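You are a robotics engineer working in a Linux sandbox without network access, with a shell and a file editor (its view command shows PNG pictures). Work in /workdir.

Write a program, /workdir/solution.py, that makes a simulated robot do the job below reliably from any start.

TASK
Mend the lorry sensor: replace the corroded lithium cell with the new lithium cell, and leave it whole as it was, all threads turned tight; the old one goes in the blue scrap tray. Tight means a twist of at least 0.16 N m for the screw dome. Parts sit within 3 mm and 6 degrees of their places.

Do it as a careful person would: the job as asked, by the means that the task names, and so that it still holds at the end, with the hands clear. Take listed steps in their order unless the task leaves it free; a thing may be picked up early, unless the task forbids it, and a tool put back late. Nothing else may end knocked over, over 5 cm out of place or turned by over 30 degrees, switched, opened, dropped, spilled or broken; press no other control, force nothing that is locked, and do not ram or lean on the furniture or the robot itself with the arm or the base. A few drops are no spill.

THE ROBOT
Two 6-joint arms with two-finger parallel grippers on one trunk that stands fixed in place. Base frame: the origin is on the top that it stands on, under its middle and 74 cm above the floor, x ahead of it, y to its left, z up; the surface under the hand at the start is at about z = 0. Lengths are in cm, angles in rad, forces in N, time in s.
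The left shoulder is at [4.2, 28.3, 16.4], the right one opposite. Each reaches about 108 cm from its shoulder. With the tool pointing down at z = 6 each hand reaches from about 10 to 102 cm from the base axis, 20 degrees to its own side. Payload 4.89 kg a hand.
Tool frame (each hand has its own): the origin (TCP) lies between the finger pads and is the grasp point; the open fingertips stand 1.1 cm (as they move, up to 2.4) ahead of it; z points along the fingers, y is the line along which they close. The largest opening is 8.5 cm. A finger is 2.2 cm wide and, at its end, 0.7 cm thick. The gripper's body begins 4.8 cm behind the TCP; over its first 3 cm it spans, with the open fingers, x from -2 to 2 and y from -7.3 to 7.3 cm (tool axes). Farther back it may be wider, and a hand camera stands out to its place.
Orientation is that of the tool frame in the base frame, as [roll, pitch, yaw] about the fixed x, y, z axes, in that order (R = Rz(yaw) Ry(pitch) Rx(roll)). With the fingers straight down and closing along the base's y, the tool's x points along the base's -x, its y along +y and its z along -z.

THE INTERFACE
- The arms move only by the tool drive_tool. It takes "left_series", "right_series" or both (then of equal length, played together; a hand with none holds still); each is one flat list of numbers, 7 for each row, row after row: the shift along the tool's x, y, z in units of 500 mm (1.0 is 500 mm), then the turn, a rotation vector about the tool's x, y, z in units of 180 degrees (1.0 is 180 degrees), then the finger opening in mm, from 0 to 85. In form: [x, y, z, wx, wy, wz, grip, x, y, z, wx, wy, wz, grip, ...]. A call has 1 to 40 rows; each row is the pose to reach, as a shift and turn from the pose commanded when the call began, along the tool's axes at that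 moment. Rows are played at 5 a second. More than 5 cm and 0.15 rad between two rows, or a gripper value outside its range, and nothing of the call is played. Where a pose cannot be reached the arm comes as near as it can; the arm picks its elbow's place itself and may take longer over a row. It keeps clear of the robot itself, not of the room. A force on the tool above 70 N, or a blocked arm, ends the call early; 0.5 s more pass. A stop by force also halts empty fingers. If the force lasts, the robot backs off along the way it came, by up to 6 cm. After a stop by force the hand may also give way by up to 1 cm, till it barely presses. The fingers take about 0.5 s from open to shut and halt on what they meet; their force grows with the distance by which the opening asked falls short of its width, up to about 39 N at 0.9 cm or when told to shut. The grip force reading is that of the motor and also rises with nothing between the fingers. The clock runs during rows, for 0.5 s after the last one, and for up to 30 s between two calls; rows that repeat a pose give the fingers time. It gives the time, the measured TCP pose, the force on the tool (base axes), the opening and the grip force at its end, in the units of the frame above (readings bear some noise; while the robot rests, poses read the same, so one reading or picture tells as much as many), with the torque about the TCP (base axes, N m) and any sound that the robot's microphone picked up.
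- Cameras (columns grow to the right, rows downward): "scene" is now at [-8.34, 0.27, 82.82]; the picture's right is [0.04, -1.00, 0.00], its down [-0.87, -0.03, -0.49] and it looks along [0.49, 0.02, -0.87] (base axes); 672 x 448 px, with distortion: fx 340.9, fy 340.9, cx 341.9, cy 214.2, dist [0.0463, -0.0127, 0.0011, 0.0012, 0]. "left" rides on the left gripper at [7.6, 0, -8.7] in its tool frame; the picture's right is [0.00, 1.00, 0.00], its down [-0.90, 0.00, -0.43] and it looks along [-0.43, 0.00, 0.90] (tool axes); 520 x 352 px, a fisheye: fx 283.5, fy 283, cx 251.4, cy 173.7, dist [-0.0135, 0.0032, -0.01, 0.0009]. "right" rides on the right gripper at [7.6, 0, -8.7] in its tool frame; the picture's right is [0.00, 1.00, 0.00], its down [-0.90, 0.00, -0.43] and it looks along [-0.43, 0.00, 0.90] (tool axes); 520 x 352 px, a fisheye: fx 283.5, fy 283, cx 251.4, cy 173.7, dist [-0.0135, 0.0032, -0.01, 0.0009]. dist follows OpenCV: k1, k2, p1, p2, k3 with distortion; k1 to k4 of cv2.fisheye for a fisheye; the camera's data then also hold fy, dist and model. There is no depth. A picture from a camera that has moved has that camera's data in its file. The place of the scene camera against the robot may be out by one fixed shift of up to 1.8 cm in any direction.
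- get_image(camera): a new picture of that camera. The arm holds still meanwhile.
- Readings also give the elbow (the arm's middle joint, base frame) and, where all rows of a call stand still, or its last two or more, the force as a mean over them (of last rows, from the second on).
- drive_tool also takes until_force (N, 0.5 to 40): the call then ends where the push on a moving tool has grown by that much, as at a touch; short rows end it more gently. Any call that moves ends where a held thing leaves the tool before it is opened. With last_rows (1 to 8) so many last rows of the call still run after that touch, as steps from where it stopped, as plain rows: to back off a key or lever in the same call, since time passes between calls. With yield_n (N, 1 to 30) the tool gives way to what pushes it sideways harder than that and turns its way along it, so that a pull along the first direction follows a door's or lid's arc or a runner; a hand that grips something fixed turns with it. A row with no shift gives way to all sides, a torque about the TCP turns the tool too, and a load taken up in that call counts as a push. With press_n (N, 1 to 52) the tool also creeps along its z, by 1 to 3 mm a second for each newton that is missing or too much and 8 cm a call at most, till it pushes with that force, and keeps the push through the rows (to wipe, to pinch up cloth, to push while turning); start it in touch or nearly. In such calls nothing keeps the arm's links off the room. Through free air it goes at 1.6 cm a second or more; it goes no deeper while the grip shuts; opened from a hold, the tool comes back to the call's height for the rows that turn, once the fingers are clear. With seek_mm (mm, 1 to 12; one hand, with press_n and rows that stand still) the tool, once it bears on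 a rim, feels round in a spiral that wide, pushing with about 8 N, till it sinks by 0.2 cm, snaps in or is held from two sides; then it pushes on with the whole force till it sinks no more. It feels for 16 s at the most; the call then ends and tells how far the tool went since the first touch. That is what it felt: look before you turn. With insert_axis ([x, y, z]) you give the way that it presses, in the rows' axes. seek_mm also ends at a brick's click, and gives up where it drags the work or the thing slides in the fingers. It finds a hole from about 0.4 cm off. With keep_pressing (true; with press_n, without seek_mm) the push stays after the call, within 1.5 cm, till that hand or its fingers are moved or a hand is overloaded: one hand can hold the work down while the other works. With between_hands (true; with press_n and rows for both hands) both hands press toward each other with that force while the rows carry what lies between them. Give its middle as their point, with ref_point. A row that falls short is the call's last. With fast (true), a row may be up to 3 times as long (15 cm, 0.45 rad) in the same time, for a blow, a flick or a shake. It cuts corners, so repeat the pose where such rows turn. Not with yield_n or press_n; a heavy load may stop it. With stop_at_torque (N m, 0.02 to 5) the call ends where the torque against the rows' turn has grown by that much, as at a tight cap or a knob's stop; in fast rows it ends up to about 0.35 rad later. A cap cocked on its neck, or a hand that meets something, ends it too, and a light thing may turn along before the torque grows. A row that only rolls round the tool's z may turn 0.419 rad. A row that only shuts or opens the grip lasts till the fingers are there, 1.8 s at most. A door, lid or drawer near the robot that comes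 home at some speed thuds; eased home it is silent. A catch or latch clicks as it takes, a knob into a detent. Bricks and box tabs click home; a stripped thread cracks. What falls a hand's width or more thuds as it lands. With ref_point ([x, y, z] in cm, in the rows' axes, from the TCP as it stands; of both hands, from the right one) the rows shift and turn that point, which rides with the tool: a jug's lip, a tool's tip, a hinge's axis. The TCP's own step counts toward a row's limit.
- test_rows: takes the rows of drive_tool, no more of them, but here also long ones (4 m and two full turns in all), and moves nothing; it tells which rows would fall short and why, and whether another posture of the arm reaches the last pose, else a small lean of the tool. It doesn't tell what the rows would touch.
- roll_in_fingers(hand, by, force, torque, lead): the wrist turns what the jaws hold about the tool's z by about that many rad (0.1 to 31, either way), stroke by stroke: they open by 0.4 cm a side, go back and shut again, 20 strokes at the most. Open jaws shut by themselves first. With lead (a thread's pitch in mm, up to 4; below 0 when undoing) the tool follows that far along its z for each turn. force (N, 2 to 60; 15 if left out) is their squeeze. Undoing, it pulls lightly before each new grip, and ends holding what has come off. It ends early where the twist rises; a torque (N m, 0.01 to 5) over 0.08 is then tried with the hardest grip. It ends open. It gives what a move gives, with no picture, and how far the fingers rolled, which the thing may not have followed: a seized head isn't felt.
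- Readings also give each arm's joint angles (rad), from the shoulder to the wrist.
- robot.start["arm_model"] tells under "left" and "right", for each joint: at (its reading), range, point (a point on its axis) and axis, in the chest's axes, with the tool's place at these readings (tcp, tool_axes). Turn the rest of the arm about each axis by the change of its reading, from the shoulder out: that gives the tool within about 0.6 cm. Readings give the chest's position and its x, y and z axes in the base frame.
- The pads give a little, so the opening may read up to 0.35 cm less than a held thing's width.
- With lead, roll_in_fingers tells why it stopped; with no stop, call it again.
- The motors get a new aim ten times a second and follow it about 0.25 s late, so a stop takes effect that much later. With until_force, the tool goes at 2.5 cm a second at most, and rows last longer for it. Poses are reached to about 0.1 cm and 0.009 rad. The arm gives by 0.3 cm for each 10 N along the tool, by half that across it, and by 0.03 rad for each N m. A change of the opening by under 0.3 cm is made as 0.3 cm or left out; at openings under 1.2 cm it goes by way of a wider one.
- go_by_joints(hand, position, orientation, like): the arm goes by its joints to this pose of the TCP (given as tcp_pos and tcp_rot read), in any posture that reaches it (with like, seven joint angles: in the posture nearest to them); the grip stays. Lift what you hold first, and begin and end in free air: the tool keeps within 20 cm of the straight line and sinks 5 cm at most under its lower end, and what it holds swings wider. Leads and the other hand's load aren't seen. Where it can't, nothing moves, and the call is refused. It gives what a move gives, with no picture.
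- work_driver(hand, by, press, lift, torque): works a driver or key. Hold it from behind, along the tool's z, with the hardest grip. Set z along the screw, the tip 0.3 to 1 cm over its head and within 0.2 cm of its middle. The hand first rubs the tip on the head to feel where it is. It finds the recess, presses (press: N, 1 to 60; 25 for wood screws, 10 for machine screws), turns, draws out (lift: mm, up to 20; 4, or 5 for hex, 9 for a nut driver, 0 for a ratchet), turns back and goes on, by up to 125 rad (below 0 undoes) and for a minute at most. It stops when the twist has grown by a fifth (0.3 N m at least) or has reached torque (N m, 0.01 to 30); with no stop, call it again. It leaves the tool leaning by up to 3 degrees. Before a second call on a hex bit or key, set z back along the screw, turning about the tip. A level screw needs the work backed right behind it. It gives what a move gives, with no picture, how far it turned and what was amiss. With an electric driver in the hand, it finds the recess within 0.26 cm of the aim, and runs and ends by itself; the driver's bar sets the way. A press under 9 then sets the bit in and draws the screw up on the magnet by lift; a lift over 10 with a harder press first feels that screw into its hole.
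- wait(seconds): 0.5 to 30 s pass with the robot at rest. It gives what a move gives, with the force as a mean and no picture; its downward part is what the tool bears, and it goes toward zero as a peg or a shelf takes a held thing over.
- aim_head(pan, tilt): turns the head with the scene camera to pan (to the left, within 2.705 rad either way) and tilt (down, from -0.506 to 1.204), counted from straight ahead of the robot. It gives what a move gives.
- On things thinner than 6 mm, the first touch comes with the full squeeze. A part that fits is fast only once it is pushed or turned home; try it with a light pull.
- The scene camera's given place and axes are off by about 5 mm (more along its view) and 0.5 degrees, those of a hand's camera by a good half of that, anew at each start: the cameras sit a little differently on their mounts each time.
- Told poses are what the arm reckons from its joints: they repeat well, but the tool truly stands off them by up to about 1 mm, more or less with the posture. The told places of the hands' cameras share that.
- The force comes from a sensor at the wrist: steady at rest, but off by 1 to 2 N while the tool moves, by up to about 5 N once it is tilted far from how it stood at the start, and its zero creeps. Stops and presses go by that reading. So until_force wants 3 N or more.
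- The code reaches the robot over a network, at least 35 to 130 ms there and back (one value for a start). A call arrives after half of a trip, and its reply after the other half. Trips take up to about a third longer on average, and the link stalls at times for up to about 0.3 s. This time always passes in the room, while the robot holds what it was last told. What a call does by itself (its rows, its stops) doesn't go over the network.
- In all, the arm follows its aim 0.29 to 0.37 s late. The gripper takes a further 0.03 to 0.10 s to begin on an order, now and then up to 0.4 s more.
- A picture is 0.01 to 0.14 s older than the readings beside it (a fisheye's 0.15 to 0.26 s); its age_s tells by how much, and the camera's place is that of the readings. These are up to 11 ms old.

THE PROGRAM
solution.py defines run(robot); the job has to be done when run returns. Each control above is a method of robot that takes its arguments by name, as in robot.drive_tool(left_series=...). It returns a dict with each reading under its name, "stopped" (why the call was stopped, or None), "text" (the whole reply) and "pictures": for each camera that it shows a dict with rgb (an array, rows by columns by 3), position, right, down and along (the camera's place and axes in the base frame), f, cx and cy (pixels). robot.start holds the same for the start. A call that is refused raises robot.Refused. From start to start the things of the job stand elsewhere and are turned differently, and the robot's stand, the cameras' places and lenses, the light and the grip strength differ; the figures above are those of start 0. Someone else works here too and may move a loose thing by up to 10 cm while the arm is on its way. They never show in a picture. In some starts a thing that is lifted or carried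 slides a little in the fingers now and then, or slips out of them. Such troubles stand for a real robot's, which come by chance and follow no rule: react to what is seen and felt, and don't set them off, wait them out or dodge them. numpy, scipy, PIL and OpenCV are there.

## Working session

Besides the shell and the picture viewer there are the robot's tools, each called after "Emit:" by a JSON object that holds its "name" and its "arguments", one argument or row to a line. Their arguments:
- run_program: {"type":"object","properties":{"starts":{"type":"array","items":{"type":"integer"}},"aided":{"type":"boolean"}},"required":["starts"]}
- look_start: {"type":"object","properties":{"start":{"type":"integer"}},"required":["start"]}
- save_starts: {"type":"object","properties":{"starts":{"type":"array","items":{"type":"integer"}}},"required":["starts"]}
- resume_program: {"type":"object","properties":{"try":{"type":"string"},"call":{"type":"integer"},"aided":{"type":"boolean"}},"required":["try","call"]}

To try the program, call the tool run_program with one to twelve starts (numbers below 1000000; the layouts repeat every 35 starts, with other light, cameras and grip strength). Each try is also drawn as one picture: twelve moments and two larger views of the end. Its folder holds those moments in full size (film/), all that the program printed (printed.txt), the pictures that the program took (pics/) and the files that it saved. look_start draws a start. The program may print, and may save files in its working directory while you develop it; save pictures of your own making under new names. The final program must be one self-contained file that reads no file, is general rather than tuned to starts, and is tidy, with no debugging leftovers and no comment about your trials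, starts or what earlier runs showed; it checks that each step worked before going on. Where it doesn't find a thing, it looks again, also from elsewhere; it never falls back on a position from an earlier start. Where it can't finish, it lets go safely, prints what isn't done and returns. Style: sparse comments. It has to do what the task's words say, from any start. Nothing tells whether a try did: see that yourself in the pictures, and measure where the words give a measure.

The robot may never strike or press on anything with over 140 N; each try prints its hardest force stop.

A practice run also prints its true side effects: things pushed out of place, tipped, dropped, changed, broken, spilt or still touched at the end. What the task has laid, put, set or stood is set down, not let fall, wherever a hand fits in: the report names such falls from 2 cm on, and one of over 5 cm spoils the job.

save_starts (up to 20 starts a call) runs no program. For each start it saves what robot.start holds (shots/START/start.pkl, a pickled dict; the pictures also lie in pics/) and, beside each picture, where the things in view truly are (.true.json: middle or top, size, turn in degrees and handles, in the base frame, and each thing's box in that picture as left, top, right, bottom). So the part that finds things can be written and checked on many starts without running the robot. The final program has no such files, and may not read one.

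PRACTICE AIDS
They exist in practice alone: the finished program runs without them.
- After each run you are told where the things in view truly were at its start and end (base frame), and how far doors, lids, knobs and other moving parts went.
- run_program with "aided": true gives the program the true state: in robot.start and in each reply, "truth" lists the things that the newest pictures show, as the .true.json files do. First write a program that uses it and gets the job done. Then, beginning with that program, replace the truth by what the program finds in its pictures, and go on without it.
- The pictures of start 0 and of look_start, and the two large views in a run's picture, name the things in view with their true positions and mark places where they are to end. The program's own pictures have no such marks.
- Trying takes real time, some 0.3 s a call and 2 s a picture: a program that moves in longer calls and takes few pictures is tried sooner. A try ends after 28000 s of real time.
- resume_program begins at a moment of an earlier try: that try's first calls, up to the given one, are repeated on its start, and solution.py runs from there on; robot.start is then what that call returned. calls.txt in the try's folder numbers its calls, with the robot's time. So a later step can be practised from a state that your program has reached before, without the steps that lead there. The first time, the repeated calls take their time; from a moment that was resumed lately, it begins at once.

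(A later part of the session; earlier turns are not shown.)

View /tmp/m2.png

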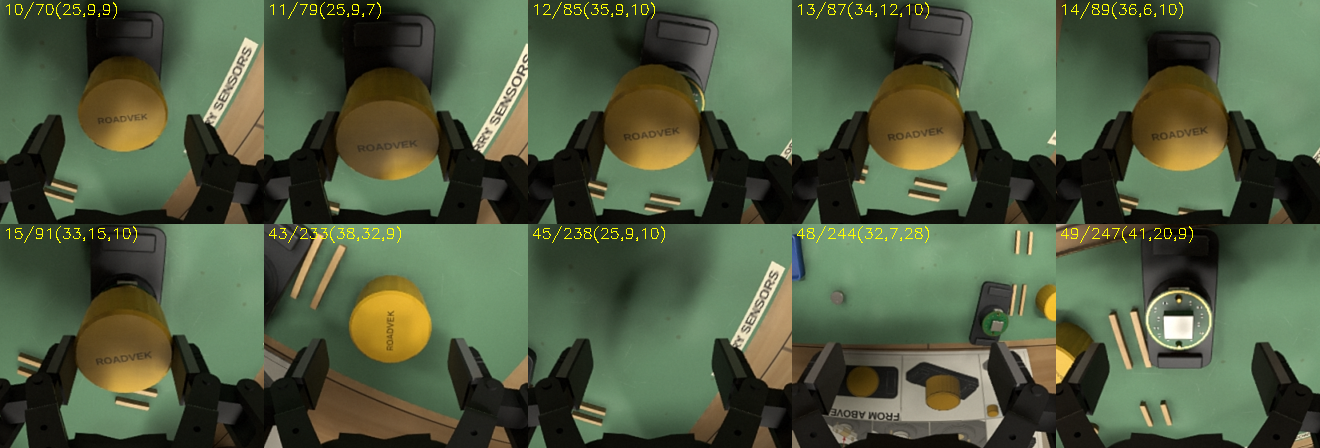

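View /tmp/m.png

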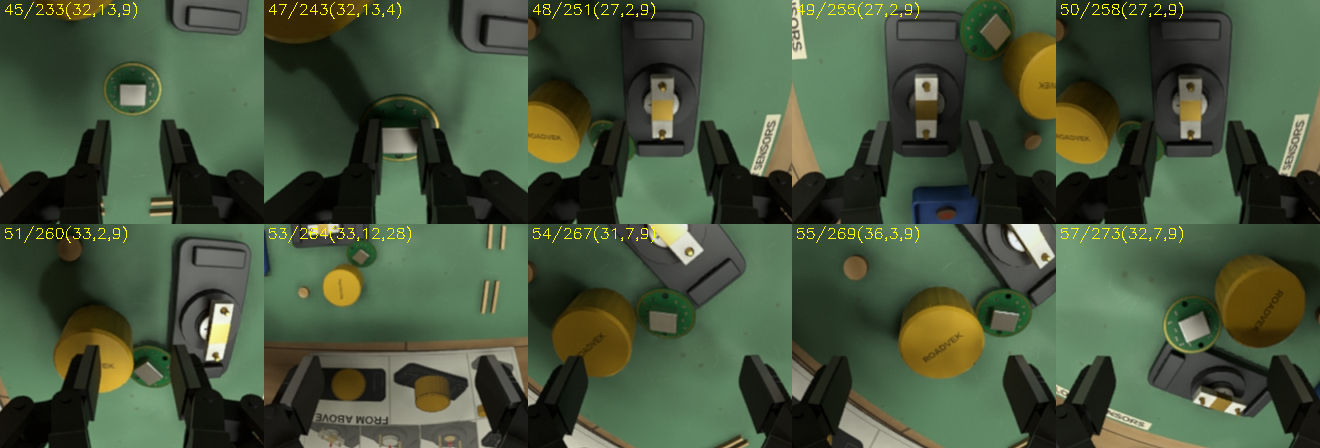

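```bash
cd /workdir/dev && ls && cat mk.sh mki.sh && wc -l p1.py p2.py p3.py && cat p1.py
```

```text
base.py
dims.py
dims2.py
dims3.py
dims4.py
ds.py
e1.py
e2.py
e3.py
e4.py
e5.py
e6.py
e7.py
e8.py
e9.py
ed.py
h1.py
hooks.py
inject.py
mk.sh
mki.sh
mo.pkl
mont.py
p1.bak2
p1.py
p2.bak
p2.bak2
p2.py
p3.bak
p3.bak2
p3.py
p3_old016.py
sol.py
st.py
t1.py
t2.py
t3.py
t4.py
t5.py
u1.py
u10.py
u2.py
u3.py
u4.py
u5.py
u6.py
u7.py
u8.py
u9.py
v0.py
v1.py
vis.py
#!/bin/bash
cd /workdir/dev
cat p1.py p2.py p3.py > sol.py
if [ "$1" = final ]; then cp sol.py ../solution.py; else cat sol.py hooks.py > ../solution.py; fi
python3 -m py_compile ../solution.py && echo built $(wc -l < sol.py)
#!/bin/bash
cd /workdir/dev; ./mk.sh; echo "OPTS = $1; FRACS = $2" >> ../solution.py; cat inject.py >> ../solution.py; python3 -m py_compile ../solution.py
  241 p1.py
  152 p2.py
  579 p3.py
  972 total
"""Mend the lorry sensor: open it, swap its lithium cell, rebuild it and screw the dome tight."""
import cv2
import numpy as np
from scipy.spatial.transform import Rotation

# Lengths are in cm. A pose is [x, y, z, yaw, pitch, roll] of the middle of a thing's underside.
X, Y, Z, YAW, PITCH, ROLL = range(6)
LIGHT, GREEN, WARM = range(3)
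MAT, GREY, GOLD, BLUE = range(4)

LEFT_SHOULDER = (4.2, 28.3)
EASY_REACH = (34, -5)
BOARD_HALF = np.array([16.5, 40])
BOARD_TOP = 1.1
PEG_TOP = 1.9
TRAY_FLOOR = 1.5
PLATE_TOP = 2.1
POST_TOP = 5.3
HOVER = 9.5
DOME_HOME = 1.25
THREAD_RISE = 0.38
THREAD_TURN = 3 * np.pi
STROKE = 5.6


def frame(pose):
    return Rotation.from_euler('ZYX', pose[3:6]).as_matrix()


def placed(points, pose):
    return np.asarray(points, float) @ frame(pose).T + pose[:3]


def level(xy, z, yaw=0.0):
    return np.array([xy[0], xy[1], z, yaw, 0, 0], float)


def shifted(pose, delta):
    """The pose moved along its own level axes."""
    c, s = np.cos(pose[YAW]), np.sin(pose[YAW])
    return pose + np.r_[c * delta[X] - s * delta[Y], s * delta[X] + c * delta[Y], delta[2:6]]


def relative(pose, origin):
    """The shift that takes origin to pose."""
    d = pose - origin
    c, s = np.cos(origin[YAW]), np.sin(origin[YAW])
    return np.r_[c * d[X] + s * d[Y], c * d[Y] - s * d[X], d[2:6]]


def apart(a, b):
    return float(np.hypot(a[0] - b[0], a[1] - b[1]))


def wrap(angle, period=2 * np.pi):
    return (angle + period / 2) % period - period / 2


def ramp(value, low, high):
    return np.clip((value - low) / (high - low), 0, 1)


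def circle(radius, z, x=0.0):
    a = np.linspace(0, 2 * np.pi, 40, endpoint=False)
    return np.c_[x + radius * np.cos(a), radius * np.sin(a), np.full(len(a), z)]


def oblong(hx, hy, z, corner=0.0):
    a = np.linspace(0, np.pi / 2, 6 if corner else 1)
    return np.vstack([np.c_[sx * (hx - corner) + corner * np.cos(a + k * np.pi / 2),
                            sy * (hy - corner) + corner * np.sin(a + k * np.pi / 2), np.full(len(a), z)]
                      for k, (sx, sy) in enumerate([(1, 1), (-1, 1), (-1, -1), (1, -1)])])


def box(xs, ys, zs):
    return np.array([[x, y, z] for x in xs for y in ys for z in zs], float)


def along(loop, spacing):
    """Evenly spaced points on a closed polygon, with their tangents."""
    side = np.roll(loop, -1, 0) - loop
    length = np.linalg.norm(side, axis=1) + 1e-9
    ends = np.cumsum(length)
    n = max(10, int(ends[-1] / spacing))
    s = (np.arange(n) + 0.5) * ends[-1] / n
    i = np.searchsorted(ends, s)
    tangent = side[i] / length[i, None]
    return loop[i] + tangent * (s - ends[i] + length[i])[:, None], tangent


def sample(image, uv):
    uv = np.asarray(uv, np.float32)
    flat = uv.reshape(-1, uv.shape[-2], 2)
    out = cv2.remap(image, flat, None, cv2.INTER_LINEAR, borderMode=cv2.BORDER_REPLICATE)
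    return out.reshape(uv.shape[:-1] + image.shape[2:])


def tints(rgb):
    """Log brightness, greenness and warmth; the last two hardly change with shade."""
    r, g, b = np.moveaxis(np.log(rgb + 6.0), -1, 0)
    return np.stack([(r + g + b) / 3, g - (r + b) / 2, r - b], -1)


def grid(middle, half, step):
    s = np.arange(-round(half / step), round(half / step) + 1) * step
    u, v = np.meshgrid(s, s)
    return placed(np.dstack([u, v, 0 * u]), middle)


def clearance(bare, step):
    """For each point of a grid, the distance to the nearest one that is not bare."""
    return step * cv2.distanceTransform(bare.astype(np.uint8), cv2.DIST_L2, 5)


def camera_axes(pic):
    return np.array([pic['right'], pic['down'], pic['along']], float).T


class View:
    """One picture with its camera model, white-balanced on the green board."""

    def __init__(self, pic, place, axes, mount):
        self.pic, self.told = pic, (place, axes)
        self.aim(mount)
        rgb = pic['rgb'].astype(np.float32)
        t = tints(cv2.blur(rgb, (5, 5))[::4, ::4])
        mat = (t[..., GREEN] > 0.17) & (np.abs(t[..., WARM]) < 0.45) & (t[..., LIGHT] > 3.5)
        cast = np.median(t[mat], 0) if mat.sum() > 200 else (4.6, 0.28, 0.0)
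        balance = np.array([-cast[WARM] / 2, 0.28 - cast[GREEN], cast[WARM] / 2], np.float32)
        rgb *= np.exp(balance * ramp(rgb.min(2, keepdims=True), 245, 205))
        r, g, b = np.moveaxis(cv2.GaussianBlur(110 * (rgb / 110) ** 2.2, (0, 0), 0.7), -1, 0)
        self.linear = np.dstack([(r + g + b) / 3, g - (r + b) / 2, r - b])
        t = tints(cv2.GaussianBlur(rgb, (0, 0), 1.0))
        gold = ramp(t[..., WARM], 0.38, 0.65)
        mat = ramp(t[..., GREEN], 0.11, 0.2) * (1 - gold)
        blue = ramp(-t[..., WARM], 0.1, 0.3) * (1 - mat)
        self.kinds = np.dstack([mat, 1 - mat - gold - blue, gold, blue]).astype(np.float32)
        self.hidden = np.ones(rgb.shape[:2], np.uint8)
        self.hidden[3:-3, 3:-3] = 0

    def aim(self, mount):
        """Correct the told place and axes by the camera's shift and turn on its mount."""
        place, axes = self.told
        self.eye = place + axes @ mount[:3]
        self.axes = axes @ Rotation.from_rotvec(mount[3:]).as_matrix()

    def project(self, points):
        q = (np.asarray(points, float) - self.eye) @ self.axes
        k = self.pic['dist']
        if self.pic['model'] == 'fisheye':
            r = np.hypot(q[..., 0], q[..., 1]) + 1e-9
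            t = np.arctan2(r, q[..., 2])
            s = np.minimum(t, 1.3) ** 2
            gain = t * (1 + s * (k[0] + s * (k[1] + s * (k[2] + s * k[3])))) / r
            x, y = q[..., 0] * gain, q[..., 1] * gain
        else:
            a, b = np.moveaxis(q[..., :2] / np.maximum(q[..., 2:], 1e-3), -1, 0)
            r = a * a + b * b
            s = np.minimum(r, 2.0)
            gain = 1 + s * (k[0] + s * (k[1] + s * k[4]))
            x = a * gain + 2 * k[2] * a * b + k[3] * (r + 2 * a * a)
            y = b * gain + 2 * k[3] * a * b + k[2] * (r + 2 * b * b)
        return np.stack([self.pic['cx'] + self.pic['f'] * x, self.pic['cy'] + self.pic['fy'] * y], -1)

    def silhouette(self, solid):
        """Indices of the corners of a convex solid that make its outline."""
        q = (solid - self.eye) @ self.axes
        flat = q[:, :2] / np.maximum(q[:, 2:], 0.5)
        return cv2.convexHull(flat.astype(np.float32) * 1000, returnPoints=False)[:, 0]

    def cover(self, solids, margin=2):
        """The mask of hidden pixels with these convex solids added."""
        mask = self.hidden.copy()
        for solid in solids:
            loop = solid[self.silhouette(solid)]
            uv = self.project(along(loop, 0.1)[0]).clip(-2000, 2000).round().astype(np.int32)
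            cv2.fillPoly(mask, [uv], 1)
            cv2.polylines(mask, [uv], True, 1, 2 * margin + 1)
        return mask

    def colours(self, points):
        """The kinds of colour seen at these points (none where hidden), and which points are in sight."""
        uv = self.project(points).clip(-2000, 2000)
        seen = sample(self.hidden, uv.round()) == 0
        return sample(self.kinds, uv) * seen[..., None], seen


class Line:
    """A contour of a model: where a channel rises (sign 1) or falls (-1) outwards, or has a ridge (0)."""

    def __init__(self, points, channel, sign, spacing=0.1, solid=False, front=False, sharp=False, play=1.0):
        self.points, self.channel, self.sign, self.spacing = points, channel, sign, spacing
        self.solid, self.front, self.sharp, self.play = solid, front, sharp, play

    def match(self, view, pose, reach, hidden):
        """For the points in sight: place in the model, normal in the picture, the edge found, its weight."""
        loop = self.points[view.silhouette(placed(self.points, pose))] if self.solid else self.points
        points, tangent = along(loop, self.spacing)
        uv = view.project(placed(points, pose))
        t = view.project(placed(points + 0.01 * tangent, pose)) - uv
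        t /= np.linalg.norm(t, axis=1, keepdims=True) + 1e-12
        normal = np.c_[t[:, 1], -t[:, 0]]
        normal *= np.sign(np.sum(normal * (uv - uv.mean(0))))
        ok = sample(hidden, uv.round()) == 0
        points, uv, t, normal = points[ok], uv[ok], t[ok], normal[ok]
        if not ok.any():
            return points, normal, uv, np.zeros(0)
        reach = max(reach, 2 * self.play)
        s = np.arange(-2 * reach - 6, 2 * reach + 7) * 0.5
        side = np.array([-1.2, 0, 1.2])[:, None, None]
        strips = uv[:, None, None] + normal[:, None, None] * s[:, None] + t[:, None, None] * side
        profile = sample(view.linear, strips).mean(1)
        value, light = profile[..., self.channel], profile[..., LIGHT] + 2
        if self.sign:
            step = profile[:, 7:-3] - profile[:, 3:-7]
            gain = np.linalg.norm(step, axis=2) if self.sharp else self.sign * step[..., self.channel]
            if self.channel != LIGHT:
                tint = value / light
                gain *= ramp(self.sign * (tint[:, 10:] - tint[:, :-10]), 0, 0.2)
        else:
            gain = value[:, 5:-5] - np.maximum(value[:, 10:], value[:, :-10]) / 2 - (value[:, 10:] + value[:, :-10]) / 4
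        gain, s = gain / light.mean(1, keepdims=True), s[5:-5]
        i = 1 + np.argmax(gain[:, 1:-1] * (1 - 0.4 * (s[1:-1] / reach) ** 2), 1)
        a, b, c = (gain[np.arange(len(i)), i + k] for k in (-1, 0, 1))
        offset = s[i] + 0.25 * np.clip((a - c) / np.minimum(a - 2 * b + c, -1e-6), -2, 2)
        weight = ramp(b, 0.04, 0.16) * (b >= 0.98 * np.maximum(a, c))
        return points, normal, uv + normal * offset[:, None], weight


def solve(residual, start, spread, weight, scale):
    """Robust least squares with a prior of that spread round zero."""
    x = np.array(start, float)
    prior = 1 / np.asarray(spread, float) ** 2
    for _ in range(4):
        r = residual(x)
        jac = np.stack([(residual(x + d) - r) / 1e-4 for d in np.eye(len(x)) * 1e-4], 1)
        w = weight / (1 + (r / scale) ** 2) ** 2
        x -= np.linalg.solve(jac.T @ (w[:, None] * jac) + np.diag(prior), jac.T @ (w * r) + prior * x)
    return x
```

```bash
cd /workdir/dev && cat p2.py
```

```text
class Thing:
    """A model: rounded footprint, patches of colour to find it by, contours to measure it by.

    grip is the width between the fingers and the fingertips' height on it; seat is its height in the sensor;
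    entry is how far over its seat it may catch, how far over it counts as home, and the step to feel round by.
    """

    def __init__(self, name, size, corner, patches, lines, sure, blockers=(), turns=0,
                 grip=(None, None), seat=None, entry=None):
        self.name, self.corner, self.patches, self.lines, self.sure = name, corner, patches, lines, sure
        self.half, self.height = np.array(size[:2]) / 2, size[2]
        self.blockers, self.turns, self.seat, self.entry = blockers, turns, seat, entry
        self.width, self.bite = grip
        self.large = self.half[0] > 2.5
        self.solid = np.vstack([oblong(*self.half, z, corner) for z in (0, self.height)])

    def outside(self, x, y):
        """Signed distance from the footprint, in its own axes."""
        dx, dy = np.abs(x) - self.half[0] + self.corner, np.abs(y) - self.half[1] + self.corner
        return np.hypot(np.maximum(dx, 0), np.maximum(dy, 0)) + np.minimum(np.maximum(dx, dy), 0) - self.corner

    def distance(self, pose, points):
        local = (np.asarray(points)[..., :2] - pose[:2]) @ frame(pose)[:2, :2]
        return self.outside(local[..., X], local[..., Y])

    def candidates(self, view, middle, reach):
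        """Poses within reach of middle where the colours suit, best first."""
        step = 0.3 if self.large else 0.15
        size = np.hypot(*self.half) + 1.5
        points = grid(level(middle, middle[Z] + 0.7 * min(self.height, 3)), reach + size, step)
        kinds, seen = view.colours(points)
        kinds = kinds + 0.4 * ~seen[..., None]
        layers = [kinds[..., wanted].sum(-1).astype(np.float32) for wanted, _ in self.patches]
        yaws = np.linspace(0, np.pi, self.turns or 1, endpoint=False)
        oval = self.half[0] > self.half[1]
        scores = np.ones((len(yaws) if oval else 1,) + seen.shape)
        for score, yaw in zip(scores, yaws):
            x, y, _ = np.moveaxis(grid(level((0, 0), 0, -yaw), size, step), -1, 0)
            for layer, (_, region) in zip(layers, self.patches):
                kernel = region(np.abs(x), self.outside(x, y)).astype(np.float32)
                score *= cv2.filter2D(layer, -1, kernel / kernel.sum())
        best = scores.max(0) * seen * (np.linalg.norm(points[..., :2] - middle[:2], axis=-1) <= reach)
        found = []
        for _ in range(5):
            i, j = np.unravel_index(best.argmax(), best.shape)
            if best[i, j] < 0.25:
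                break
            found += [level(points[i, j], middle[Z], yaw) for yaw in (yaws[[scores[:, i, j].argmax()]] if oval else yaws)]
            best *= np.linalg.norm(points - points[i, j], axis=-1) > self.half[0]
        return found

    def fit(self, views, start, spread=(1, 1, 0, 0.3, 0, 0), slack=7, mount=None):
        """Lay the contours on the edges in the views. Returns the pose and the share of them found.

        spread bounds the pose's change along its own axes, slack is in pixels; a given mount is refined in place.
        """
        spread = np.r_[spread, [0.35] * 3 + [0.008] * 3 if mount is not None else [0] * 6, [0.5] * len(self.lines)]
        spread[YAW] *= self.turns > 0
        free = np.flatnonzero(spread)
        x = np.zeros(len(spread))
        if mount is not None:
            x[6:12] = mount

        def residual(values):
            x[free] = values
            pose = shifted(start, x)
            turn = frame(pose).T
            bloom = 0.8 * np.tanh(x[12:] / 0.8)
            if mount is not None:
                for view in views:
                    view.aim(x[6:12])
            return np.concatenate([np.sum((view.project(points @ turn + pose[:3]) - found) * normal, 1) + bloom[k]
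                                   for view, k, points, normal, found, _ in pairs])

        for reach in [r for r in (20, 12, 7, 4, 2, 2) if r <= slack]:
            pose = shifted(start, x)
            pairs = []
            for view in views:
                hidden = view.cover([placed(solid, pose) for solid in self.blockers])
                pairs += [(view, k) + line.match(view, pose, reach, view.hidden if line.front else hidden)
                          for k, line in enumerate(self.lines)]
            weight = np.concatenate([pair[-1] for pair in pairs])
            if weight.sum() < 5:
                return pose, 0.0
            miss = residual(solve(residual, x[free], spread[free], weight * 0.5, reach / 2.5))
        if mount is not None:
            mount[:] = x[6:12]
        owner = np.concatenate([np.full(len(pair[-1]), pair[1]) for pair in pairs])
        good = (weight > 0.3) & (np.abs(miss) < np.array([line.play for line in self.lines])[owner])
        shares = [good[owner == k].sum() / max(10, np.sum(owner == k)) for k in range(len(self.lines))]
        return shifted(start, x), float(np.mean(shares))


def lettering(view, pose):
    """The turn from the dome's x axis to the word on its top; zero where it can't be made out."""
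    points = grid(pose + [0, 0, DOME.height, 0, 0, 0], 2.2, 0.05)
    light = sample(view.linear, view.project(points))[..., LIGHT]
    x, y, _ = np.moveaxis(grid(np.zeros(6), 2.2, 0.05), -1, 0)
    ink = cv2.morphologyEx(light, cv2.MORPH_BLACKHAT, np.ones((7, 7))) ** 2 * (np.hypot(x, y) < 2.0)
    moments = ink * view.colours(points)[1] * (x + 1j * y) ** 2
    return np.angle(moments.sum()) / 2 if abs(moments.sum()) > 0.5 * np.abs(moments).sum() else 0.0


PLATE = Line(np.vstack([oblong(6.13, 2.9, 0, 1.0), oblong(6.2, 2.9, 1.03, 1.0)]), GREEN, 1, 0.2, solid=True)
LUGS = [box((4.4 * s, 5.7 * s), (-1.9, 1.9), (1.0, 1.6)) for s in (-1, 1)]
STACK = np.vstack([circle(2.6, 1.0), circle(2.6, 2.0), circle(2.45, 3.8), circle(1.4, 4.7)])
SHELL = np.vstack([circle(2.9, 0), circle(2.9, 3.8), circle(2.7, 4.0)])

BODY = Thing('sensor body', (12.4, 5.8, 1.4), 1.0,
             [([GREY], lambda x, out: (out < -0.3) & (x > 3.5)),
              ([GREY, GOLD], lambda x, out: out < -0.3),
              ([MAT], lambda x, out: (out > 0.4) & (out < 1.4) & (x > 2.5))],
             [PLATE], 0.55, LUGS + [STACK], turns=18)
TRAY = Thing('scrap tray', (10, 8, 2.4), 0.6,
             [([BLUE], lambda x, out: out < -0.2),
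              ([MAT, GREY, GOLD], lambda x, out: (out > 0.3) & (out < 1.3))],
             [Line(np.vstack([oblong(4.9, 3.9, 2.4, 0.6), oblong(4.7, 3.7, 0, 0.6)]), GREEN, 1, 0.3, solid=True)],
             0.35, turns=18)
DOME = Thing('screw dome', (5.8, 5.8, 4.0), 2.9,
             [([GOLD], lambda x, out: out < -0.2),
              ([MAT, GREY, BLUE], lambda x, out: (out > 0.6) & (out < 1.5))],
             [Line(SHELL, WARM, -1, 0.2, solid=True, play=2)], 0.55,
             grip=(5.8, 2.0), seat=DOME_HOME + THREAD_RISE, entry=(3.0, 0.5, 0.12))
RADIO = Thing('radio board', (4.8, 4.8, 1.0), 2.4,
              [([GREY], lambda x, out: out < -1.7),
               ([MAT], lambda x, out: (out > -0.9) & (out < -0.4))],
              [Line(circle(2.21, 0.15), WARM, 0, 0.15), Line(oblong(0.88, 0.98, 1.0), GREEN, 1, front=True, sharp=True)],
              0.62, [box((-0.88, 0.88), (-0.99, 0.99), (0.16, 1.0))], turns=6,
              grip=(2.0, 0.32), seat=3.6, entry=(0.6, 0.25, 0.07))
CLAMP = Thing('cell clamp', (4.52, 1.4, 0.8), 0.0,
              [([GREY], lambda x, out: (out < -0.1) & (x > 1.0)),
               ([GOLD, GREY], lambda x, out: (out < -0.1) & (x < 0.7)),
               ([MAT, BLUE], lambda x, out: (out > 0.4) & (out < 1.0))],
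              [Line(oblong(2.26, 0.69, 0.76), LIGHT, -1, 0.15), Line(oblong(0.8, 0.7, 0.79), WARM, -1),
               Line(circle(0.25, 0.76, 1.77), LIGHT, 1), Line(circle(0.25, 0.76, -1.77), LIGHT, 1)],
              0.53, turns=18, grip=(1.4, 0.15), seat=2.8, entry=(1.4, 0.5, 0.07))
NEW_CELL = Thing('new cell', (2.45, 2.45, 0.77), 1.225,
                 [([GREY], lambda x, out: out < -0.15),
                  ([MAT, BLUE], lambda x, out: (out > 0.3) & (out < 1.0))],
                 [Line(circle(1.2, 0.77), LIGHT, -1, sharp=True)], 0.68,
                 grip=(2.45, 0.35), seat=2.0, entry=(0.3, 0.1, 0.08))
OLD_CELL = Thing('corroded cell', (2.45, 2.45, 0.77), 1.225,
                 [([GOLD], lambda x, out: out < -0.15),
                  ([MAT, BLUE, GREY], lambda x, out: (out > 0.3) & (out < 1.0))],
                 [Line(circle(1.2, 0.77), WARM, -1, sharp=True)], 0.62, grip=(2.45, 0.35), seat=2.0)
COVERED = Thing('covered sensor', (12.4, 5.8, 5.6), 1.0, [], [PLATE], BODY.sure,
                LUGS + [np.vstack([SHELL + [0, 0, DOME_HOME], SHELL + [0, 0, DOME.seat]])], turns=18)
CLOSED = Thing('closed sensor', (12.4, 5.8, 5.25), 1.0, [],
               [PLATE, Line(SHELL + [0, 0, DOME_HOME], WARM, -1, 0.2, solid=True, front=True, play=2)],
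               0.68, LUGS + [SHELL + [0, 0, DOME_HOME]], turns=18)
```

```bash
cd /workdir/dev && sed -n 1,330p p3.py
```

```text
class Trouble(Exception):
    """A step went wrong."""


def tip_reach(opening):
    """How far the fingertips stand ahead of the TCP."""
    return float(np.interp(opening, [1.4, 2.4, 3.5, 4.5, 5.8, 7.0, 8.5], [2.39, 2.35, 2.26, 2.11, 1.88, 1.56, 1.05]))


def pointing_down(yaw):
    return Rotation.from_euler('ZY', [yaw, np.pi]).as_matrix()


class Hand:
    """One arm with its fingers straight down: pose is where it is, aim where it was told to be."""

    def __init__(self, robot, side):
        self.robot, self.side = robot, side
        self.read(robot.start)
        self.aim, self.aim_axes = self.pose.copy(), self.axes
        self.asked = min(self.opening, 8.5)

    def read(self, reply):
        keys = 'tcp_pos', 'tcp_rot', 'joint angles', 'wrist_force', 'moment', 'opening'
        place, turn, joints, force, moment, self.opening = (reply[f'{self.side}_{key}'] for key in keys)
        self.axes = Rotation.from_euler('xyz', turn).as_matrix()
        self.mid_yaw, rough = joints[0], joints[0] - joints[6]
        self.pose = level(place, place[Z], rough + wrap(np.arctan2(-self.axes[0, 1], self.axes[1, 1]) - rough))
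        self.push, self.twist = force[Z], moment[Z]

    def within_range(self, yaw):
        return self.mid_yaw + float(np.clip(wrap(yaw - self.mid_yaw), -2.9, 2.9))

    def move(self, xy=None, z=None, yaw=None, opening=None, step=4.0, hold=1, **feel):
        """Go in a straight line. Returns whether one of the feel options stopped it."""
        goal = level(self.aim if xy is None else xy, self.aim[Z] if z is None else z,
                     self.aim[YAW] if yaw is None else yaw)
        self.asked = self.asked if opening is None else min(opening, 8.5)
        way = goal - self.aim
        n = max(1, int(np.ceil(max(np.linalg.norm(way[:3]) / step, abs(way[YAW]) / 0.13))))
        path = [self.aim + way * min(1, i / n) for i in range(1, n + 1 + hold)]
        for first in range(0, len(path), 23):
            poses, rows = path[first:first + 23], []
            for pose in poses:
                turn = Rotation.from_matrix(self.aim_axes.T @ pointing_down(pose[YAW])).as_rotvec()
                rows += [*(pose - self.aim)[:3] @ self.aim_axes / 50, *turn / np.pi, self.asked * 10]
            reply = self.robot.drive_tool(**{f'{self.side}_series': [float(v) for v in rows]}, **feel)
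            self.read(reply)
            stopped = reply['stopped'] or ''
            self.aim, self.aim_axes = poses[-1].copy(), pointing_down(poses[-1][YAW])
            if "row's line" in stopped:
                self.aim[Z] = self.pose[Z]
            elif stopped or 'press_n' in feel:
                self.aim, self.aim_axes = self.pose.copy(), self.axes
            if stopped:
                if 'asked' in stopped:
                    return True
                raise Trouble(stopped)
        if apart(self.pose, self.aim) > 1.0 or abs(self.pose[Z] - self.aim[Z]) > 2.0:
            self.aim, self.aim_axes = self.pose.copy(), self.axes
            raise Trouble('the arm fell short of its aim')
        if hold and abs(self.pose[Z] - self.aim[Z]) > 0.2 and abs(self.push) < 3:
            self.aim[Z] = self.pose[Z]  # pressing leaves the arm's own aim lower than it was told
        return False

    def correct(self, goal, z, **feel):
        """Go to that height while taking out the miss from the goal's place and yaw."""
        aim = self.aim + 0.8 * (goal - self.pose)
        return self.move(aim, z + 0.5 * (self.aim[Z] - self.pose[Z]), aim[YAW], **feel)

    def weigh(self):
        self.read(self.robot.wait(seconds=0.5))
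        return -self.push

    def fingers(self):
        """Convex solids that cover the fingers."""
        w, tip, solids = self.opening / 2, tip_reach(self.opening), []
        for s in (-1, 1):
            solids += [box((-1.1, 1.1), (s * w, s * (w + 0.75)), (tip - 3.9, tip)),
                       np.vstack([box((-0.8, 0.8), (s * (w + 0.7), s * (w + 1.3)), (tip - 1.2,)),
                                  box((-1.6, 1.6), (s * (w + 0.6), s * (w + 2.4)), (tip - 3.9,))]),
                       box((-2, 2), (s * w, s * 7.3), (tip - 3.7, -5))]
        return [solid @ self.axes.T + self.pose[:3] for solid in solids]


class Job:
    def __init__(self, robot):
        self.robot = robot
        self.hand = hand = Hand(robot, 'right')
        pic = robot.start['pictures']['right']
        self.camera = hand.axes.T @ (pic['position'] - hand.pose[:3]), hand.axes.T @ camera_axes(pic)
        self.mount = np.zeros(6)
        self.board = self.free = None
        self.where, self.ruled_out, self.regripped = {}, [], []
        self.inside = {DOME, RADIO, CLAMP, OLD_CELL}
        self.held = self.in_hand = self.as_gripped = None
        self.undone = self.twist = 0.0

    # Seeing

    def look(self, blank_held=True):
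        hand = self.hand
        pic = self.robot.get_image(camera='right')['pictures']['right']
        view = View(pic, hand.pose[:3] + hand.axes @ self.camera[0], hand.axes @ self.camera[1], self.mount)
        solids = hand.fingers()
        if self.held and blank_held:
            solids.append(placed(self.held.solid, shifted(hand.pose, self.in_hand)))
        view.hidden = view.cover(solids, 3)
        return view

    def place_board(self, view):
        """Note where the green board lies, by its far edge, and where it is bare. Returns whether it is in the view."""
        points = grid(level((35, 0), BOARD_TOP), 70, 0.5)
        mat = (view.colours(points)[0][..., MAT] > 0.5) & (np.abs(points[..., X] - 35) < 30)
        room = clearance(mat, 0.5)
        _, labels, stats, _ = cv2.connectedComponentsWithStats((room > 1).astype(np.uint8))
        areas = stats[1:, cv2.CC_STAT_AREA]
        if not len(areas) or areas.max() < 4000:
            return False
        board = labels == 1 + areas.argmax()
        low, high = points[board].min(0), points[board].max(0)
        self.board = np.array([high[X] + 1 - BOARD_HALF[X], (low[Y] + high[Y]) / 2])
        in_reach = np.linalg.norm(points[..., :2] - LEFT_SHOULDER, axis=-1) > 27
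        self.free = points[board & in_reach & (room > 5.5)]
        return True

    def find_board(self):
        pic = self.robot.start['pictures']['scene']
        for pan in (0.0, 0.5, -0.5, None):
            if self.place_board(View(pic, pic['position'], camera_axes(pic), np.zeros(6))):
                return
            if pan is not None:
                self.robot.aim_head(pan=pan, tilt=1.05)
                pic = self.robot.get_image(camera='scene')['pictures']['scene']
        raise Trouble('the green board is not in sight')

    def spot(self, view, thing, middle, reach):
        """Look for a thing in a view. Notes and returns its pose, if it is there."""
        known = self.where.get(thing)
        floor = BOARD_TOP if known is None or thing.seat is None else known[Z]
        floors = (BOARD_TOP, PEG_TOP) if thing is NEW_CELL else (floor,)
        starts = [start for z in floors for start in thing.candidates(view, level(middle, z), reach)]
        other = {NEW_CELL: OLD_CELL, OLD_CELL: NEW_CELL}.get(thing)
        model = COVERED if thing is BODY and DOME in self.inside else thing
        wrong = self.ruled_out + ([self.where[other]] if other in self.where and other not in self.inside else [])
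        best, top = None, -np.inf
        for start in starts + ([] if known is None else [known]):
            pose, share = model.fit([view], start, slack=20 if thing is DOME else 12 if thing.large else 7)
            on_board = (np.abs(pose[:2] - self.board) < BOARD_HALF + 1.2 - thing.half[1]).all()
            merit = share - (0 if known is None else 0.025 * min(apart(pose, known), 10))
            if share > thing.sure and merit > top and on_board and all(apart(pose, place) > 1.5 for place in wrong):
                best, top = pose, merit
        if best is not None:
            was = np.pi / 2 if known is None else known[YAW]
            best[YAW] = was + wrap(best[YAW] - was, np.pi) * (thing.turns > 0)
            self.where[thing] = best
        return best

    def survey(self, wanted):
        """Look down on the board from one high place after another, till the wanted things are found."""
        wanted = set(wanted)
        self.rise()
        for i, (dx, dy, z) in enumerate([(1, 0, 28), (0, -16, 21), (0, 12, 21), (7, -16, 21), (7, 12, 21), (-6, -3, 21)]):
            self.hand.move(self.board + (dx, dy), z, 0.0, 8.5)
            view = self.look()
            if i == 0 and not self.place_board(view):
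                raise Trouble('the green board is not under the hand')
            wanted = {thing for thing in wanted if self.spot(view, thing, self.board, 43) is None}
            if not wanted:
                return
        raise Trouble('not found: ' + ', '.join(thing.name for thing in wanted))

    def grip_yaw(self, thing):
        """The hand's yaw for a thing: in the wrist's range and with room for the fingers."""
        hand, pose, along_body = self.hand, self.where[thing], self.where[BODY][YAW]
        if thing is TRAY:
            return hand.within_range(pose[YAW] + np.pi / 2) if self.held is None else hand.aim[YAW]
        first = np.pi / 2
        if thing.turns or thing is DOME:
            flips = (0, np.pi) if thing is not BODY else (self.in_hand[YAW] if self.held else 0,)
            flip = min(flips, key=lambda f: max(abs(wrap(a - f - hand.mid_yaw)) for a in (pose[YAW], along_body)))
            first = hand.within_range(pose[YAW] - flip)
        if thing.turns:
            return first

        def room(yaw):
            tips = placed(box((-1, 1), np.array([-1, 1]) * (thing.width / 2 + 1.5), (0,)), level(pose, 0, yaw))
            return min(2.0, *(other.distance(place, tips).min() for other, place in self.where.items()
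                              if other is not thing and other not in self.inside))
        return max((hand.within_range(first + turn) for turn in (0, -0.5, 0.5, -1.0, 1.0, -1.57)), key=room)

    def find(self, thing):
        """Hover over a thing and measure it from there; search if it has been moved. Returns the view."""
        self.ruled_out, turn = [], 0
        for attempt in range(7):
            guess, yaw = self.where[thing], self.grip_yaw(thing)
            self.travel(guess, self.hand.within_range(yaw + turn))
            view = self.look()
            pose = self.spot(view, thing, guess, 12)
            if pose is None:
                self.ruled_out += [guess] if turn else []
                self.search(thing)
                turn = np.pi if apart(self.where[thing], guess) < 1.5 else 0  # glare depends on the side
            elif apart(pose, guess) < 0.6 and (attempt > 1 or thing is TRAY or abs(self.grip_yaw(thing) - yaw) < 0.1):
                return view
        raise Trouble(f'the {thing.name} could not be measured')

    def step_aside(self, ways):
        """Shift the hand for another view, by that of the ways (in its own axes) which leads to easier reach."""
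        places = [shifted(self.hand.aim, np.r_[way, 0, 0, 0, 0]) for way in ways]
        self.travel(min(places, key=lambda place: apart(place, EASY_REACH)))

    def search(self, thing):
        for ways in ([(0, 6), (0, -6)], [(7, 0), (-7, 0)]):
            self.step_aside(ways)
            if self.spot(self.look(), thing, self.where[thing], 14) is not None:
                return
        if self.held:
            raise Trouble(f'the {thing.name} is not in sight')
        self.survey([thing])

    def seat(self, part):
        return self.where[BODY] + [0, 0, part.seat, 0, 0, 0]

    def seated(self, part):
        """The part's pose if it is seen on its seat in the sensor, from this side or else from the other."""
        view = self.find(BODY)
        pose, share = part.fit([view], self.seat(part))
        if share < part.sure:
            self.travel(self.where[BODY], self.hand.within_range(self.hand.aim[YAW] - np.pi))
            pose, share = part.fit([self.look()], self.seat(part))
        return pose if share > part.sure else None

    def lying(self, part):
        """The pose of a loose part; two views tell what it lies on."""
        views = [self.find(part)]
        self.step_aside([(6, 0), (0, 6), (0, -6)])
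        views.append(self.look())
        pose, share = part.fit(views, self.where[part], (1, 1, 1, 0.3, 0, 0), slack=12)
        if share < 0.9 * part.sure:
            raise Trouble(f'the {part.name} looks different from two places')
        floor = PEG_TOP if pose[Z] > BOARD_TOP + 0.3 else BOARD_TOP
        for thing, top in ((TRAY, TRAY_FLOOR), (BODY, PLATE_TOP)):
            if thing.distance(self.where[thing], pose) < 0:
                floor = top
        if pose[Z] < floor + 0.3:
            pose = part.fit(views, level(pose, floor, pose[YAW]))[0]
        if part is DOME:
            pose[YAW] += lettering(views[0], pose)
        return pose

    def locate(self, part):
        """The pose of a part, in the sensor or loose."""
        pose = self.seated(part) if part in self.inside else None
        if pose is None:
            if part in self.inside:
                self.where[part] = level(self.where[BODY], BOARD_TOP, self.where[BODY][YAW])
            pose = self.lying(part)
            self.inside.discard(part)
        self.where[part] = pose
        return pose

    def calibrate(self):
        """Find how the hand's camera sits on its mount, from views all round the closed sensor."""
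        body, views = self.where[BODY], []
        for z, turn in ((16, 0.8), (HOVER, 0.8), (HOVER, 2.4), (16, 2.4), (16, -0.8), (HOVER, -0.8), (HOVER, -2.4)):
            self.hand.move(body, z, self.hand.mid_yaw + turn, 8.5)
            views.append(self.look())
        mount = np.zeros(6)
        pose, share = CLOSED.fit(views, body, (5, 5, 0, 1, 0, 0), 12, mount)
        if share < CLOSED.sure or min(CLOSED.fit([view], pose, slack=2)[1] for view in views) < 0.5:
            raise Trouble('the views of the sensor do not agree')
        self.mount, self.where[BODY] = mount, pose

    # Moving

    def safe_height(self):
        """The lowest height at which the hand and its load clear everything on the board."""
        if self.held is None:
            return HOVER
        return (BOARD_TOP + RADIO.seat + RADIO.height if self.held is DOME else POST_TOP) + 0.55 - self.in_hand[Z]

    def rise(self):
        for _ in range(2):
            if self.hand.pose[Z] < self.safe_height() - 0.2:
                self.hand.move(z=self.safe_height(), step=1.0 if self.held else 2.0)

    def travel(self, xy, yaw=None):
        self.rise()
        self.hand.move(xy, self.safe_height(), yaw, step=2.0 if self.held else 4.0)
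        self.check_grip()

    def check_grip(self):
        if self.held and abs(self.hand.opening - self.held.width) > 0.3:
            raise Trouble(f'the {self.held.name} has left the fingers')

    def grip(self, part, pose, yaw, bite):
        hand = self.hand
        goal = level(pose, pose[Z] + bite + tip_reach(part.width), yaw)
        self.rise()
        hand.move(goal, HOVER, yaw, part.width + 1.4)
        if hand.move(z=goal[Z] + 0.4, step=0.5, until_force=6) or hand.correct(goal, goal[Z], step=0.2, until_force=6):
            raise Trouble(f'the fingers met something on the way to the {part.name}')
        hand.correct(goal, goal[Z])
        weight = hand.weigh()
        hand.move(opening=0, hold=3)
        if abs(hand.opening - part.width) > 0.15:
            raise Trouble(f'the fingers did not close on the {part.name}')
        return weight

    def pick(self, part, pose):
        hand = self.hand
        yaw = self.grip_yaw(BODY if part in self.inside else part)
        if part.turns:
            yaw += wrap(pose[YAW] - yaw, np.pi)
        weight = self.grip(part, pose, yaw, part.bite)
        in_hand = relative(pose, hand.pose)
        in_hand[Y] = 0
        if part is not DOME:
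            in_hand[YAW] = np.pi * abs(round(wrap(in_hand[YAW]) / np.pi)) * (part.turns > 0)
        seen, share = part.fit([self.look()], shifted(hand.pose, in_hand), (1, 0.1, 0, 0.02, 0, 0))
        if share > 0.5 and abs(relative(seen, hand.pose)[X] - in_hand[X]) > 0.2:
            raise Trouble(f'the {part.name} is not where it should be in the fingers')
        self.held, self.in_hand, self.as_gripped = part, in_hand, relative(seen, hand.pose)
        bottom = hand.aim[Z]
        hand.move(z=bottom + 0.7, step=0.2)
        if part in self.inside and hand.weigh() - weight > 2.0:
            hand.move(z=bottom, step=0.2)
            self.held = None
            raise Trouble(f'the {part.name} is stuck to the sensor')
```

```bash
cd /workdir/dev && sed -n 330,700p p3.py
```

```text
            raise Trouble(f'the {part.name} is stuck to the sensor')
        self.inside.discard(part)
        self.rise()

    def slid(self, view):
        """How far the held part seems to have moved in the fingers since it was gripped."""
        seen, share = self.held.fit([view], shifted(self.hand.pose, self.as_gripped), (1, 0.1, 0, 0.02, 0, 0))
        return apart(relative(seen, self.hand.pose), self.as_gripped) if share > 0.45 else np.inf

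    def release(self):
        part, self.held = self.held, None
        self.where[part] = shifted(self.hand.pose, self.in_hand)
        self.hand.move(opening=part.width + 1.4, hold=2)
        self.rise()

    def set_down(self, xy, floor):
        """Lower the held part till it touches and let go, unless something is in the way."""
        hand, part = self.hand, self.held
        self.travel(xy)
        z = floor - self.in_hand[Z]
        if hand.move(z=z + 0.9, step=0.5, hold=0, until_force=5):
            return False
        hand.move(z=z - 1.2, step=0.12, hold=0, until_force=4)
        self.check_grip()
        self.release()
        self.where[part][Z] = floor
        return True

    def park(self):
        """Set the held part down on the nearest free place on the board."""
        for attempt in range(6):
            room = np.min([thing.distance(pose, self.free) for thing, pose in self.where.items()
                           if thing is not self.held and thing not in self.inside], 0)
            offset = self.free[:, :2] - self.where[BODY][:2]
            cost = np.hypot(*offset.T) + 0.3 * np.maximum(offset[:, Y], 0) + 20 * np.maximum(6.0 - room, 0)
            place = self.free[cost.argmin()]
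            self.travel(place)
            kinds, seen = self.look().colours(grid(level(place, BOARD_TOP), 6, 0.25))
            bare = clearance((kinds[..., MAT] > 0.5) | ~seen, 0.25)[24, 24] > self.held.half[0] + 1
            if (bare or attempt > 2) and self.set_down(place, BOARD_TOP):
                return
            self.free = self.free[np.linalg.norm(self.free - place, axis=1) > 3]
        raise Trouble('there is no free place on the board')

    def recover(self):
        """Get the hand empty and clear."""
        hand, part = self.hand, self.held
        if part:
            hand.move(hold=2)
            if abs(hand.opening - part.width) <= 0.3:
                return self.park()
            self.held = None
            self.where[part] = level(hand.pose, BOARD_TOP, hand.pose[YAW] + self.in_hand[YAW])
            if BODY.distance(self.where[BODY], hand.pose) < 2:
                self.inside.add(part)
        elif hand.asked == 0:
            hand.move(opening=hand.opening + 1.4, hold=2)
        self.rise()
        if hand.asked < 2.5:
            hand.move(opening=4.0, hold=2)

    def persist(self, step, *args):
        """Repeat a step till it reports its goal as reached."""
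        reason, empty = 'too many attempts', True
        for _ in range(10):
            try:
                if not empty:
                    self.recover()
                    empty = True
                if step(*args):
                    return
            except Trouble as trouble:
                reason, empty = str(trouble), False
        raise Trouble(reason)

    # Steps of the job

    def prepare(self):
        self.where = {}
        self.survey([BODY, TRAY, NEW_CELL])
        self.calibrate()
        return True

    def grip_dome(self, rise, turn):
        body = self.where[BODY]
        self.grip(DOME, body + [0, 0, DOME_HOME + rise, 0, 0, 0], self.hand.mid_yaw + turn, 2.0)
        return body

    def unscrew(self):
        """One stroke of the dome, pressing on it so that the body can't turn along."""
        hand = self.hand
        self.find(BODY)
        body = self.grip_dome(THREAD_RISE * min(1, self.undone / THREAD_TURN), -STROKE / 2)
        start, press = hand.aim[YAW], 10 if self.undone else 16
        hand.move(hold=3, press_n=press)
        hand.move(body, yaw=start + 0.8, hold=0, press_n=press)
        if abs(hand.twist) > 0.4:
            hand.move(body, yaw=start, hold=0, press_n=press)
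            raise Trouble('the dome does not come loose')
        for turn in (3.2, STROKE):
            hand.move(body, yaw=start + turn, hold=0, press_n=10)
        hand.move(opening=DOME.width + 1.4, hold=2)
        self.undone += STROKE

    def take_off_dome(self):
        """The dome's turn past the thread's end is carried along, so that it ends facing as it did."""
        while DOME in self.inside:
            self.unscrew()
            if self.undone > THREAD_TURN:
                break
        return self.take_out(DOME, self.undone - THREAD_TURN if DOME in self.inside else 0.0)

    def take_out(self, part, turn=0.0):
        pose = self.locate(part)
        if BODY.distance(self.where[BODY], pose) > part.half[0]:
            return True
        self.pick(part, pose + [0, 0, 0, turn, 0, 0])
        self.park()
        return False

    def scrap(self):
        pose = self.locate(OLD_CELL)
        if OLD_CELL not in self.inside:
            self.find(TRAY)
            if TRAY.distance(self.where[TRAY], pose) < -1.0:
                return True
            pose = self.locate(OLD_CELL)
        self.pick(OLD_CELL, pose)
        self.find(TRAY)
        if not self.set_down(self.where[TRAY], TRAY_FLOOR):
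            raise Trouble('something is in the way in the tray')
        return False

    def insert(self):
        """Lower the held part onto its seat, feeling round for the way in if it lands on something."""
        hand, part = self.hand, self.held
        self.find(BODY)
        if self.regripped.count(part) < 3 and self.slid(self.look(blank_held=False)) > 0.1:
            self.regripped.append(part)
            raise Trouble(f'the {part.name} has slid in the fingers')
        seat = self.seat(part)
        yaw = self.grip_yaw(BODY)
        if abs(yaw - hand.aim[YAW]) > 0.2:
            self.travel(seat, yaw)
        goal = shifted(level(seat, seat[Z], yaw), np.r_[-self.in_hand[:3], 0, 0, 0])
        rim, play, hop = part.entry
        for dx, dy in ((0, 0), (0, 0), (1, 0), (-1, 0), (0, 1), (0, -1), (2, 0), (-2, 0)):
            aim = shifted(goal, np.r_[dx * hop, dy * hop, 0, 0, 0, 0])
            hand.correct(aim, goal[Z] + rim + 0.5)
            hand.correct(aim, goal[Z] + rim + 0.3)
            hand.correct(aim, goal[Z] + rim + 0.15)
            touched = hand.move(z=goal[Z] - 0.8, step=0.12, hold=0, until_force=5)
            self.check_grip()
            if not touched:
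                raise Trouble(f'the {part.name} met no seat')
            if hand.pose[Z] - goal[Z] < play:
                self.release()
                self.inside.add(part)
                return
            hand.move(z=max(hand.pose[Z] + 0.3, goal[Z] + rim + 0.5), step=0.4)
        raise Trouble(f'the {part.name} does not go in')

    def put_in(self, part):
        pose = self.locate(part)
        miss = relative(pose, self.seat(part))
        if part in self.inside and np.hypot(miss[X], miss[Y]) < 0.17 and abs(miss[YAW]) < 0.08:
            return True
        self.pick(part, pose)
        self.insert()
        return False

    def tighten(self):
        """One stroke of the dome; at the thread's end, snug it up in small steps while reading the twist."""
        hand = self.hand
        self.find(BODY)
        body = self.grip_dome(0.2, STROKE / 2)
        hand.move(hold=3, press_n=14)
        home = False
        for _ in range(2):
            home = home or hand.move(body, yaw=hand.aim[YAW] - STROKE / 2, hold=0, press_n=14, stop_at_torque=0.25)
            home = home or hand.twist > 0.17
        self.twist = 0.0
        if home:
            hand.move(hold=3, press_n=15)
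            hand.move(z=hand.aim[Z] - 0.4)
            firm = 0
            for _ in range(30):
                hand.move(yaw=hand.aim[YAW] - 0.012)
                self.twist = hand.twist
                firm += self.twist > 0.33
                if self.twist > 0.42 or firm > 7:
                    break
        hand.move(opening=DOME.width + 1.4, hold=2)
        self.rise()
        return self.twist > 0.3

    def inspect(self):
        """Check from two sides that the dome sits as low as it did."""
        views = [self.find(BODY)]
        self.travel(self.where[BODY], self.hand.within_range(self.hand.aim[YAW] - np.pi))
        views.append(self.look())
        home = self.where[BODY] + [0, 0, DOME_HOME, 0, 0, 0]
        pose, share = DOME.fit(views, home, (1, 1, 1, 0, 0, 0))
        if share < DOME.sure or pose[Z] > home[Z] + 0.15:
            raise Trouble('the dome stands proud of its seat')
        return True

    def make_room(self):
        for hand in (Hand(self.robot, 'left'), self.hand):
            hand.move(z=max(hand.aim[Z], 33), hold=0)
            hand.move((36, max(hand.aim[Y], 46)) if hand.side == 'left' else (36, hand.aim[Y]), hold=0)
        self.find_board()
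        return True

    def finish(self):
        self.recover()
        self.hand.move(z=max(self.hand.aim[Z], 24))
        return True


def run(robot):
    job = Job(robot)
    steps = [('make room', job.make_room),
             ('find the sensor, the new cell and the tray', job.prepare),
             ('unscrew the dome and take it off', job.take_off_dome),
             ('take out the radio board', job.take_out, RADIO),
             ('take out the cell clamp', job.take_out, CLAMP),
             ('put the corroded cell in the tray', job.scrap),
             ('put in the new cell', job.put_in, NEW_CELL),
             ('put back the cell clamp', job.put_in, CLAMP),
             ('put back the radio board', job.put_in, RADIO),
             ('put on the dome', job.put_in, DOME),
             ('tighten the dome', job.tighten),
             ('check the dome', job.inspect),
             ('check the tray', job.scrap)]
    done, reason = 0, None
    try:
        for _, *step in steps:
            job.persist(*step)
            done += 1
    except (Trouble, robot.Refused) as trouble:
        reason = trouble
    try:
        job.persist(job.finish)
    except (Trouble, robot.Refused) as trouble:
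        print(f'The hand could not be cleared: {trouble}')
    if reason:
        print(f'Stopped: {reason}. Not done: ' + '; '.join(step[0] for step in steps[done:]) + '.')
    else:
        print(f'The sensor is mended, its dome tightened to {job.twist:.2f} N m; the corroded cell is in the tray.')
```

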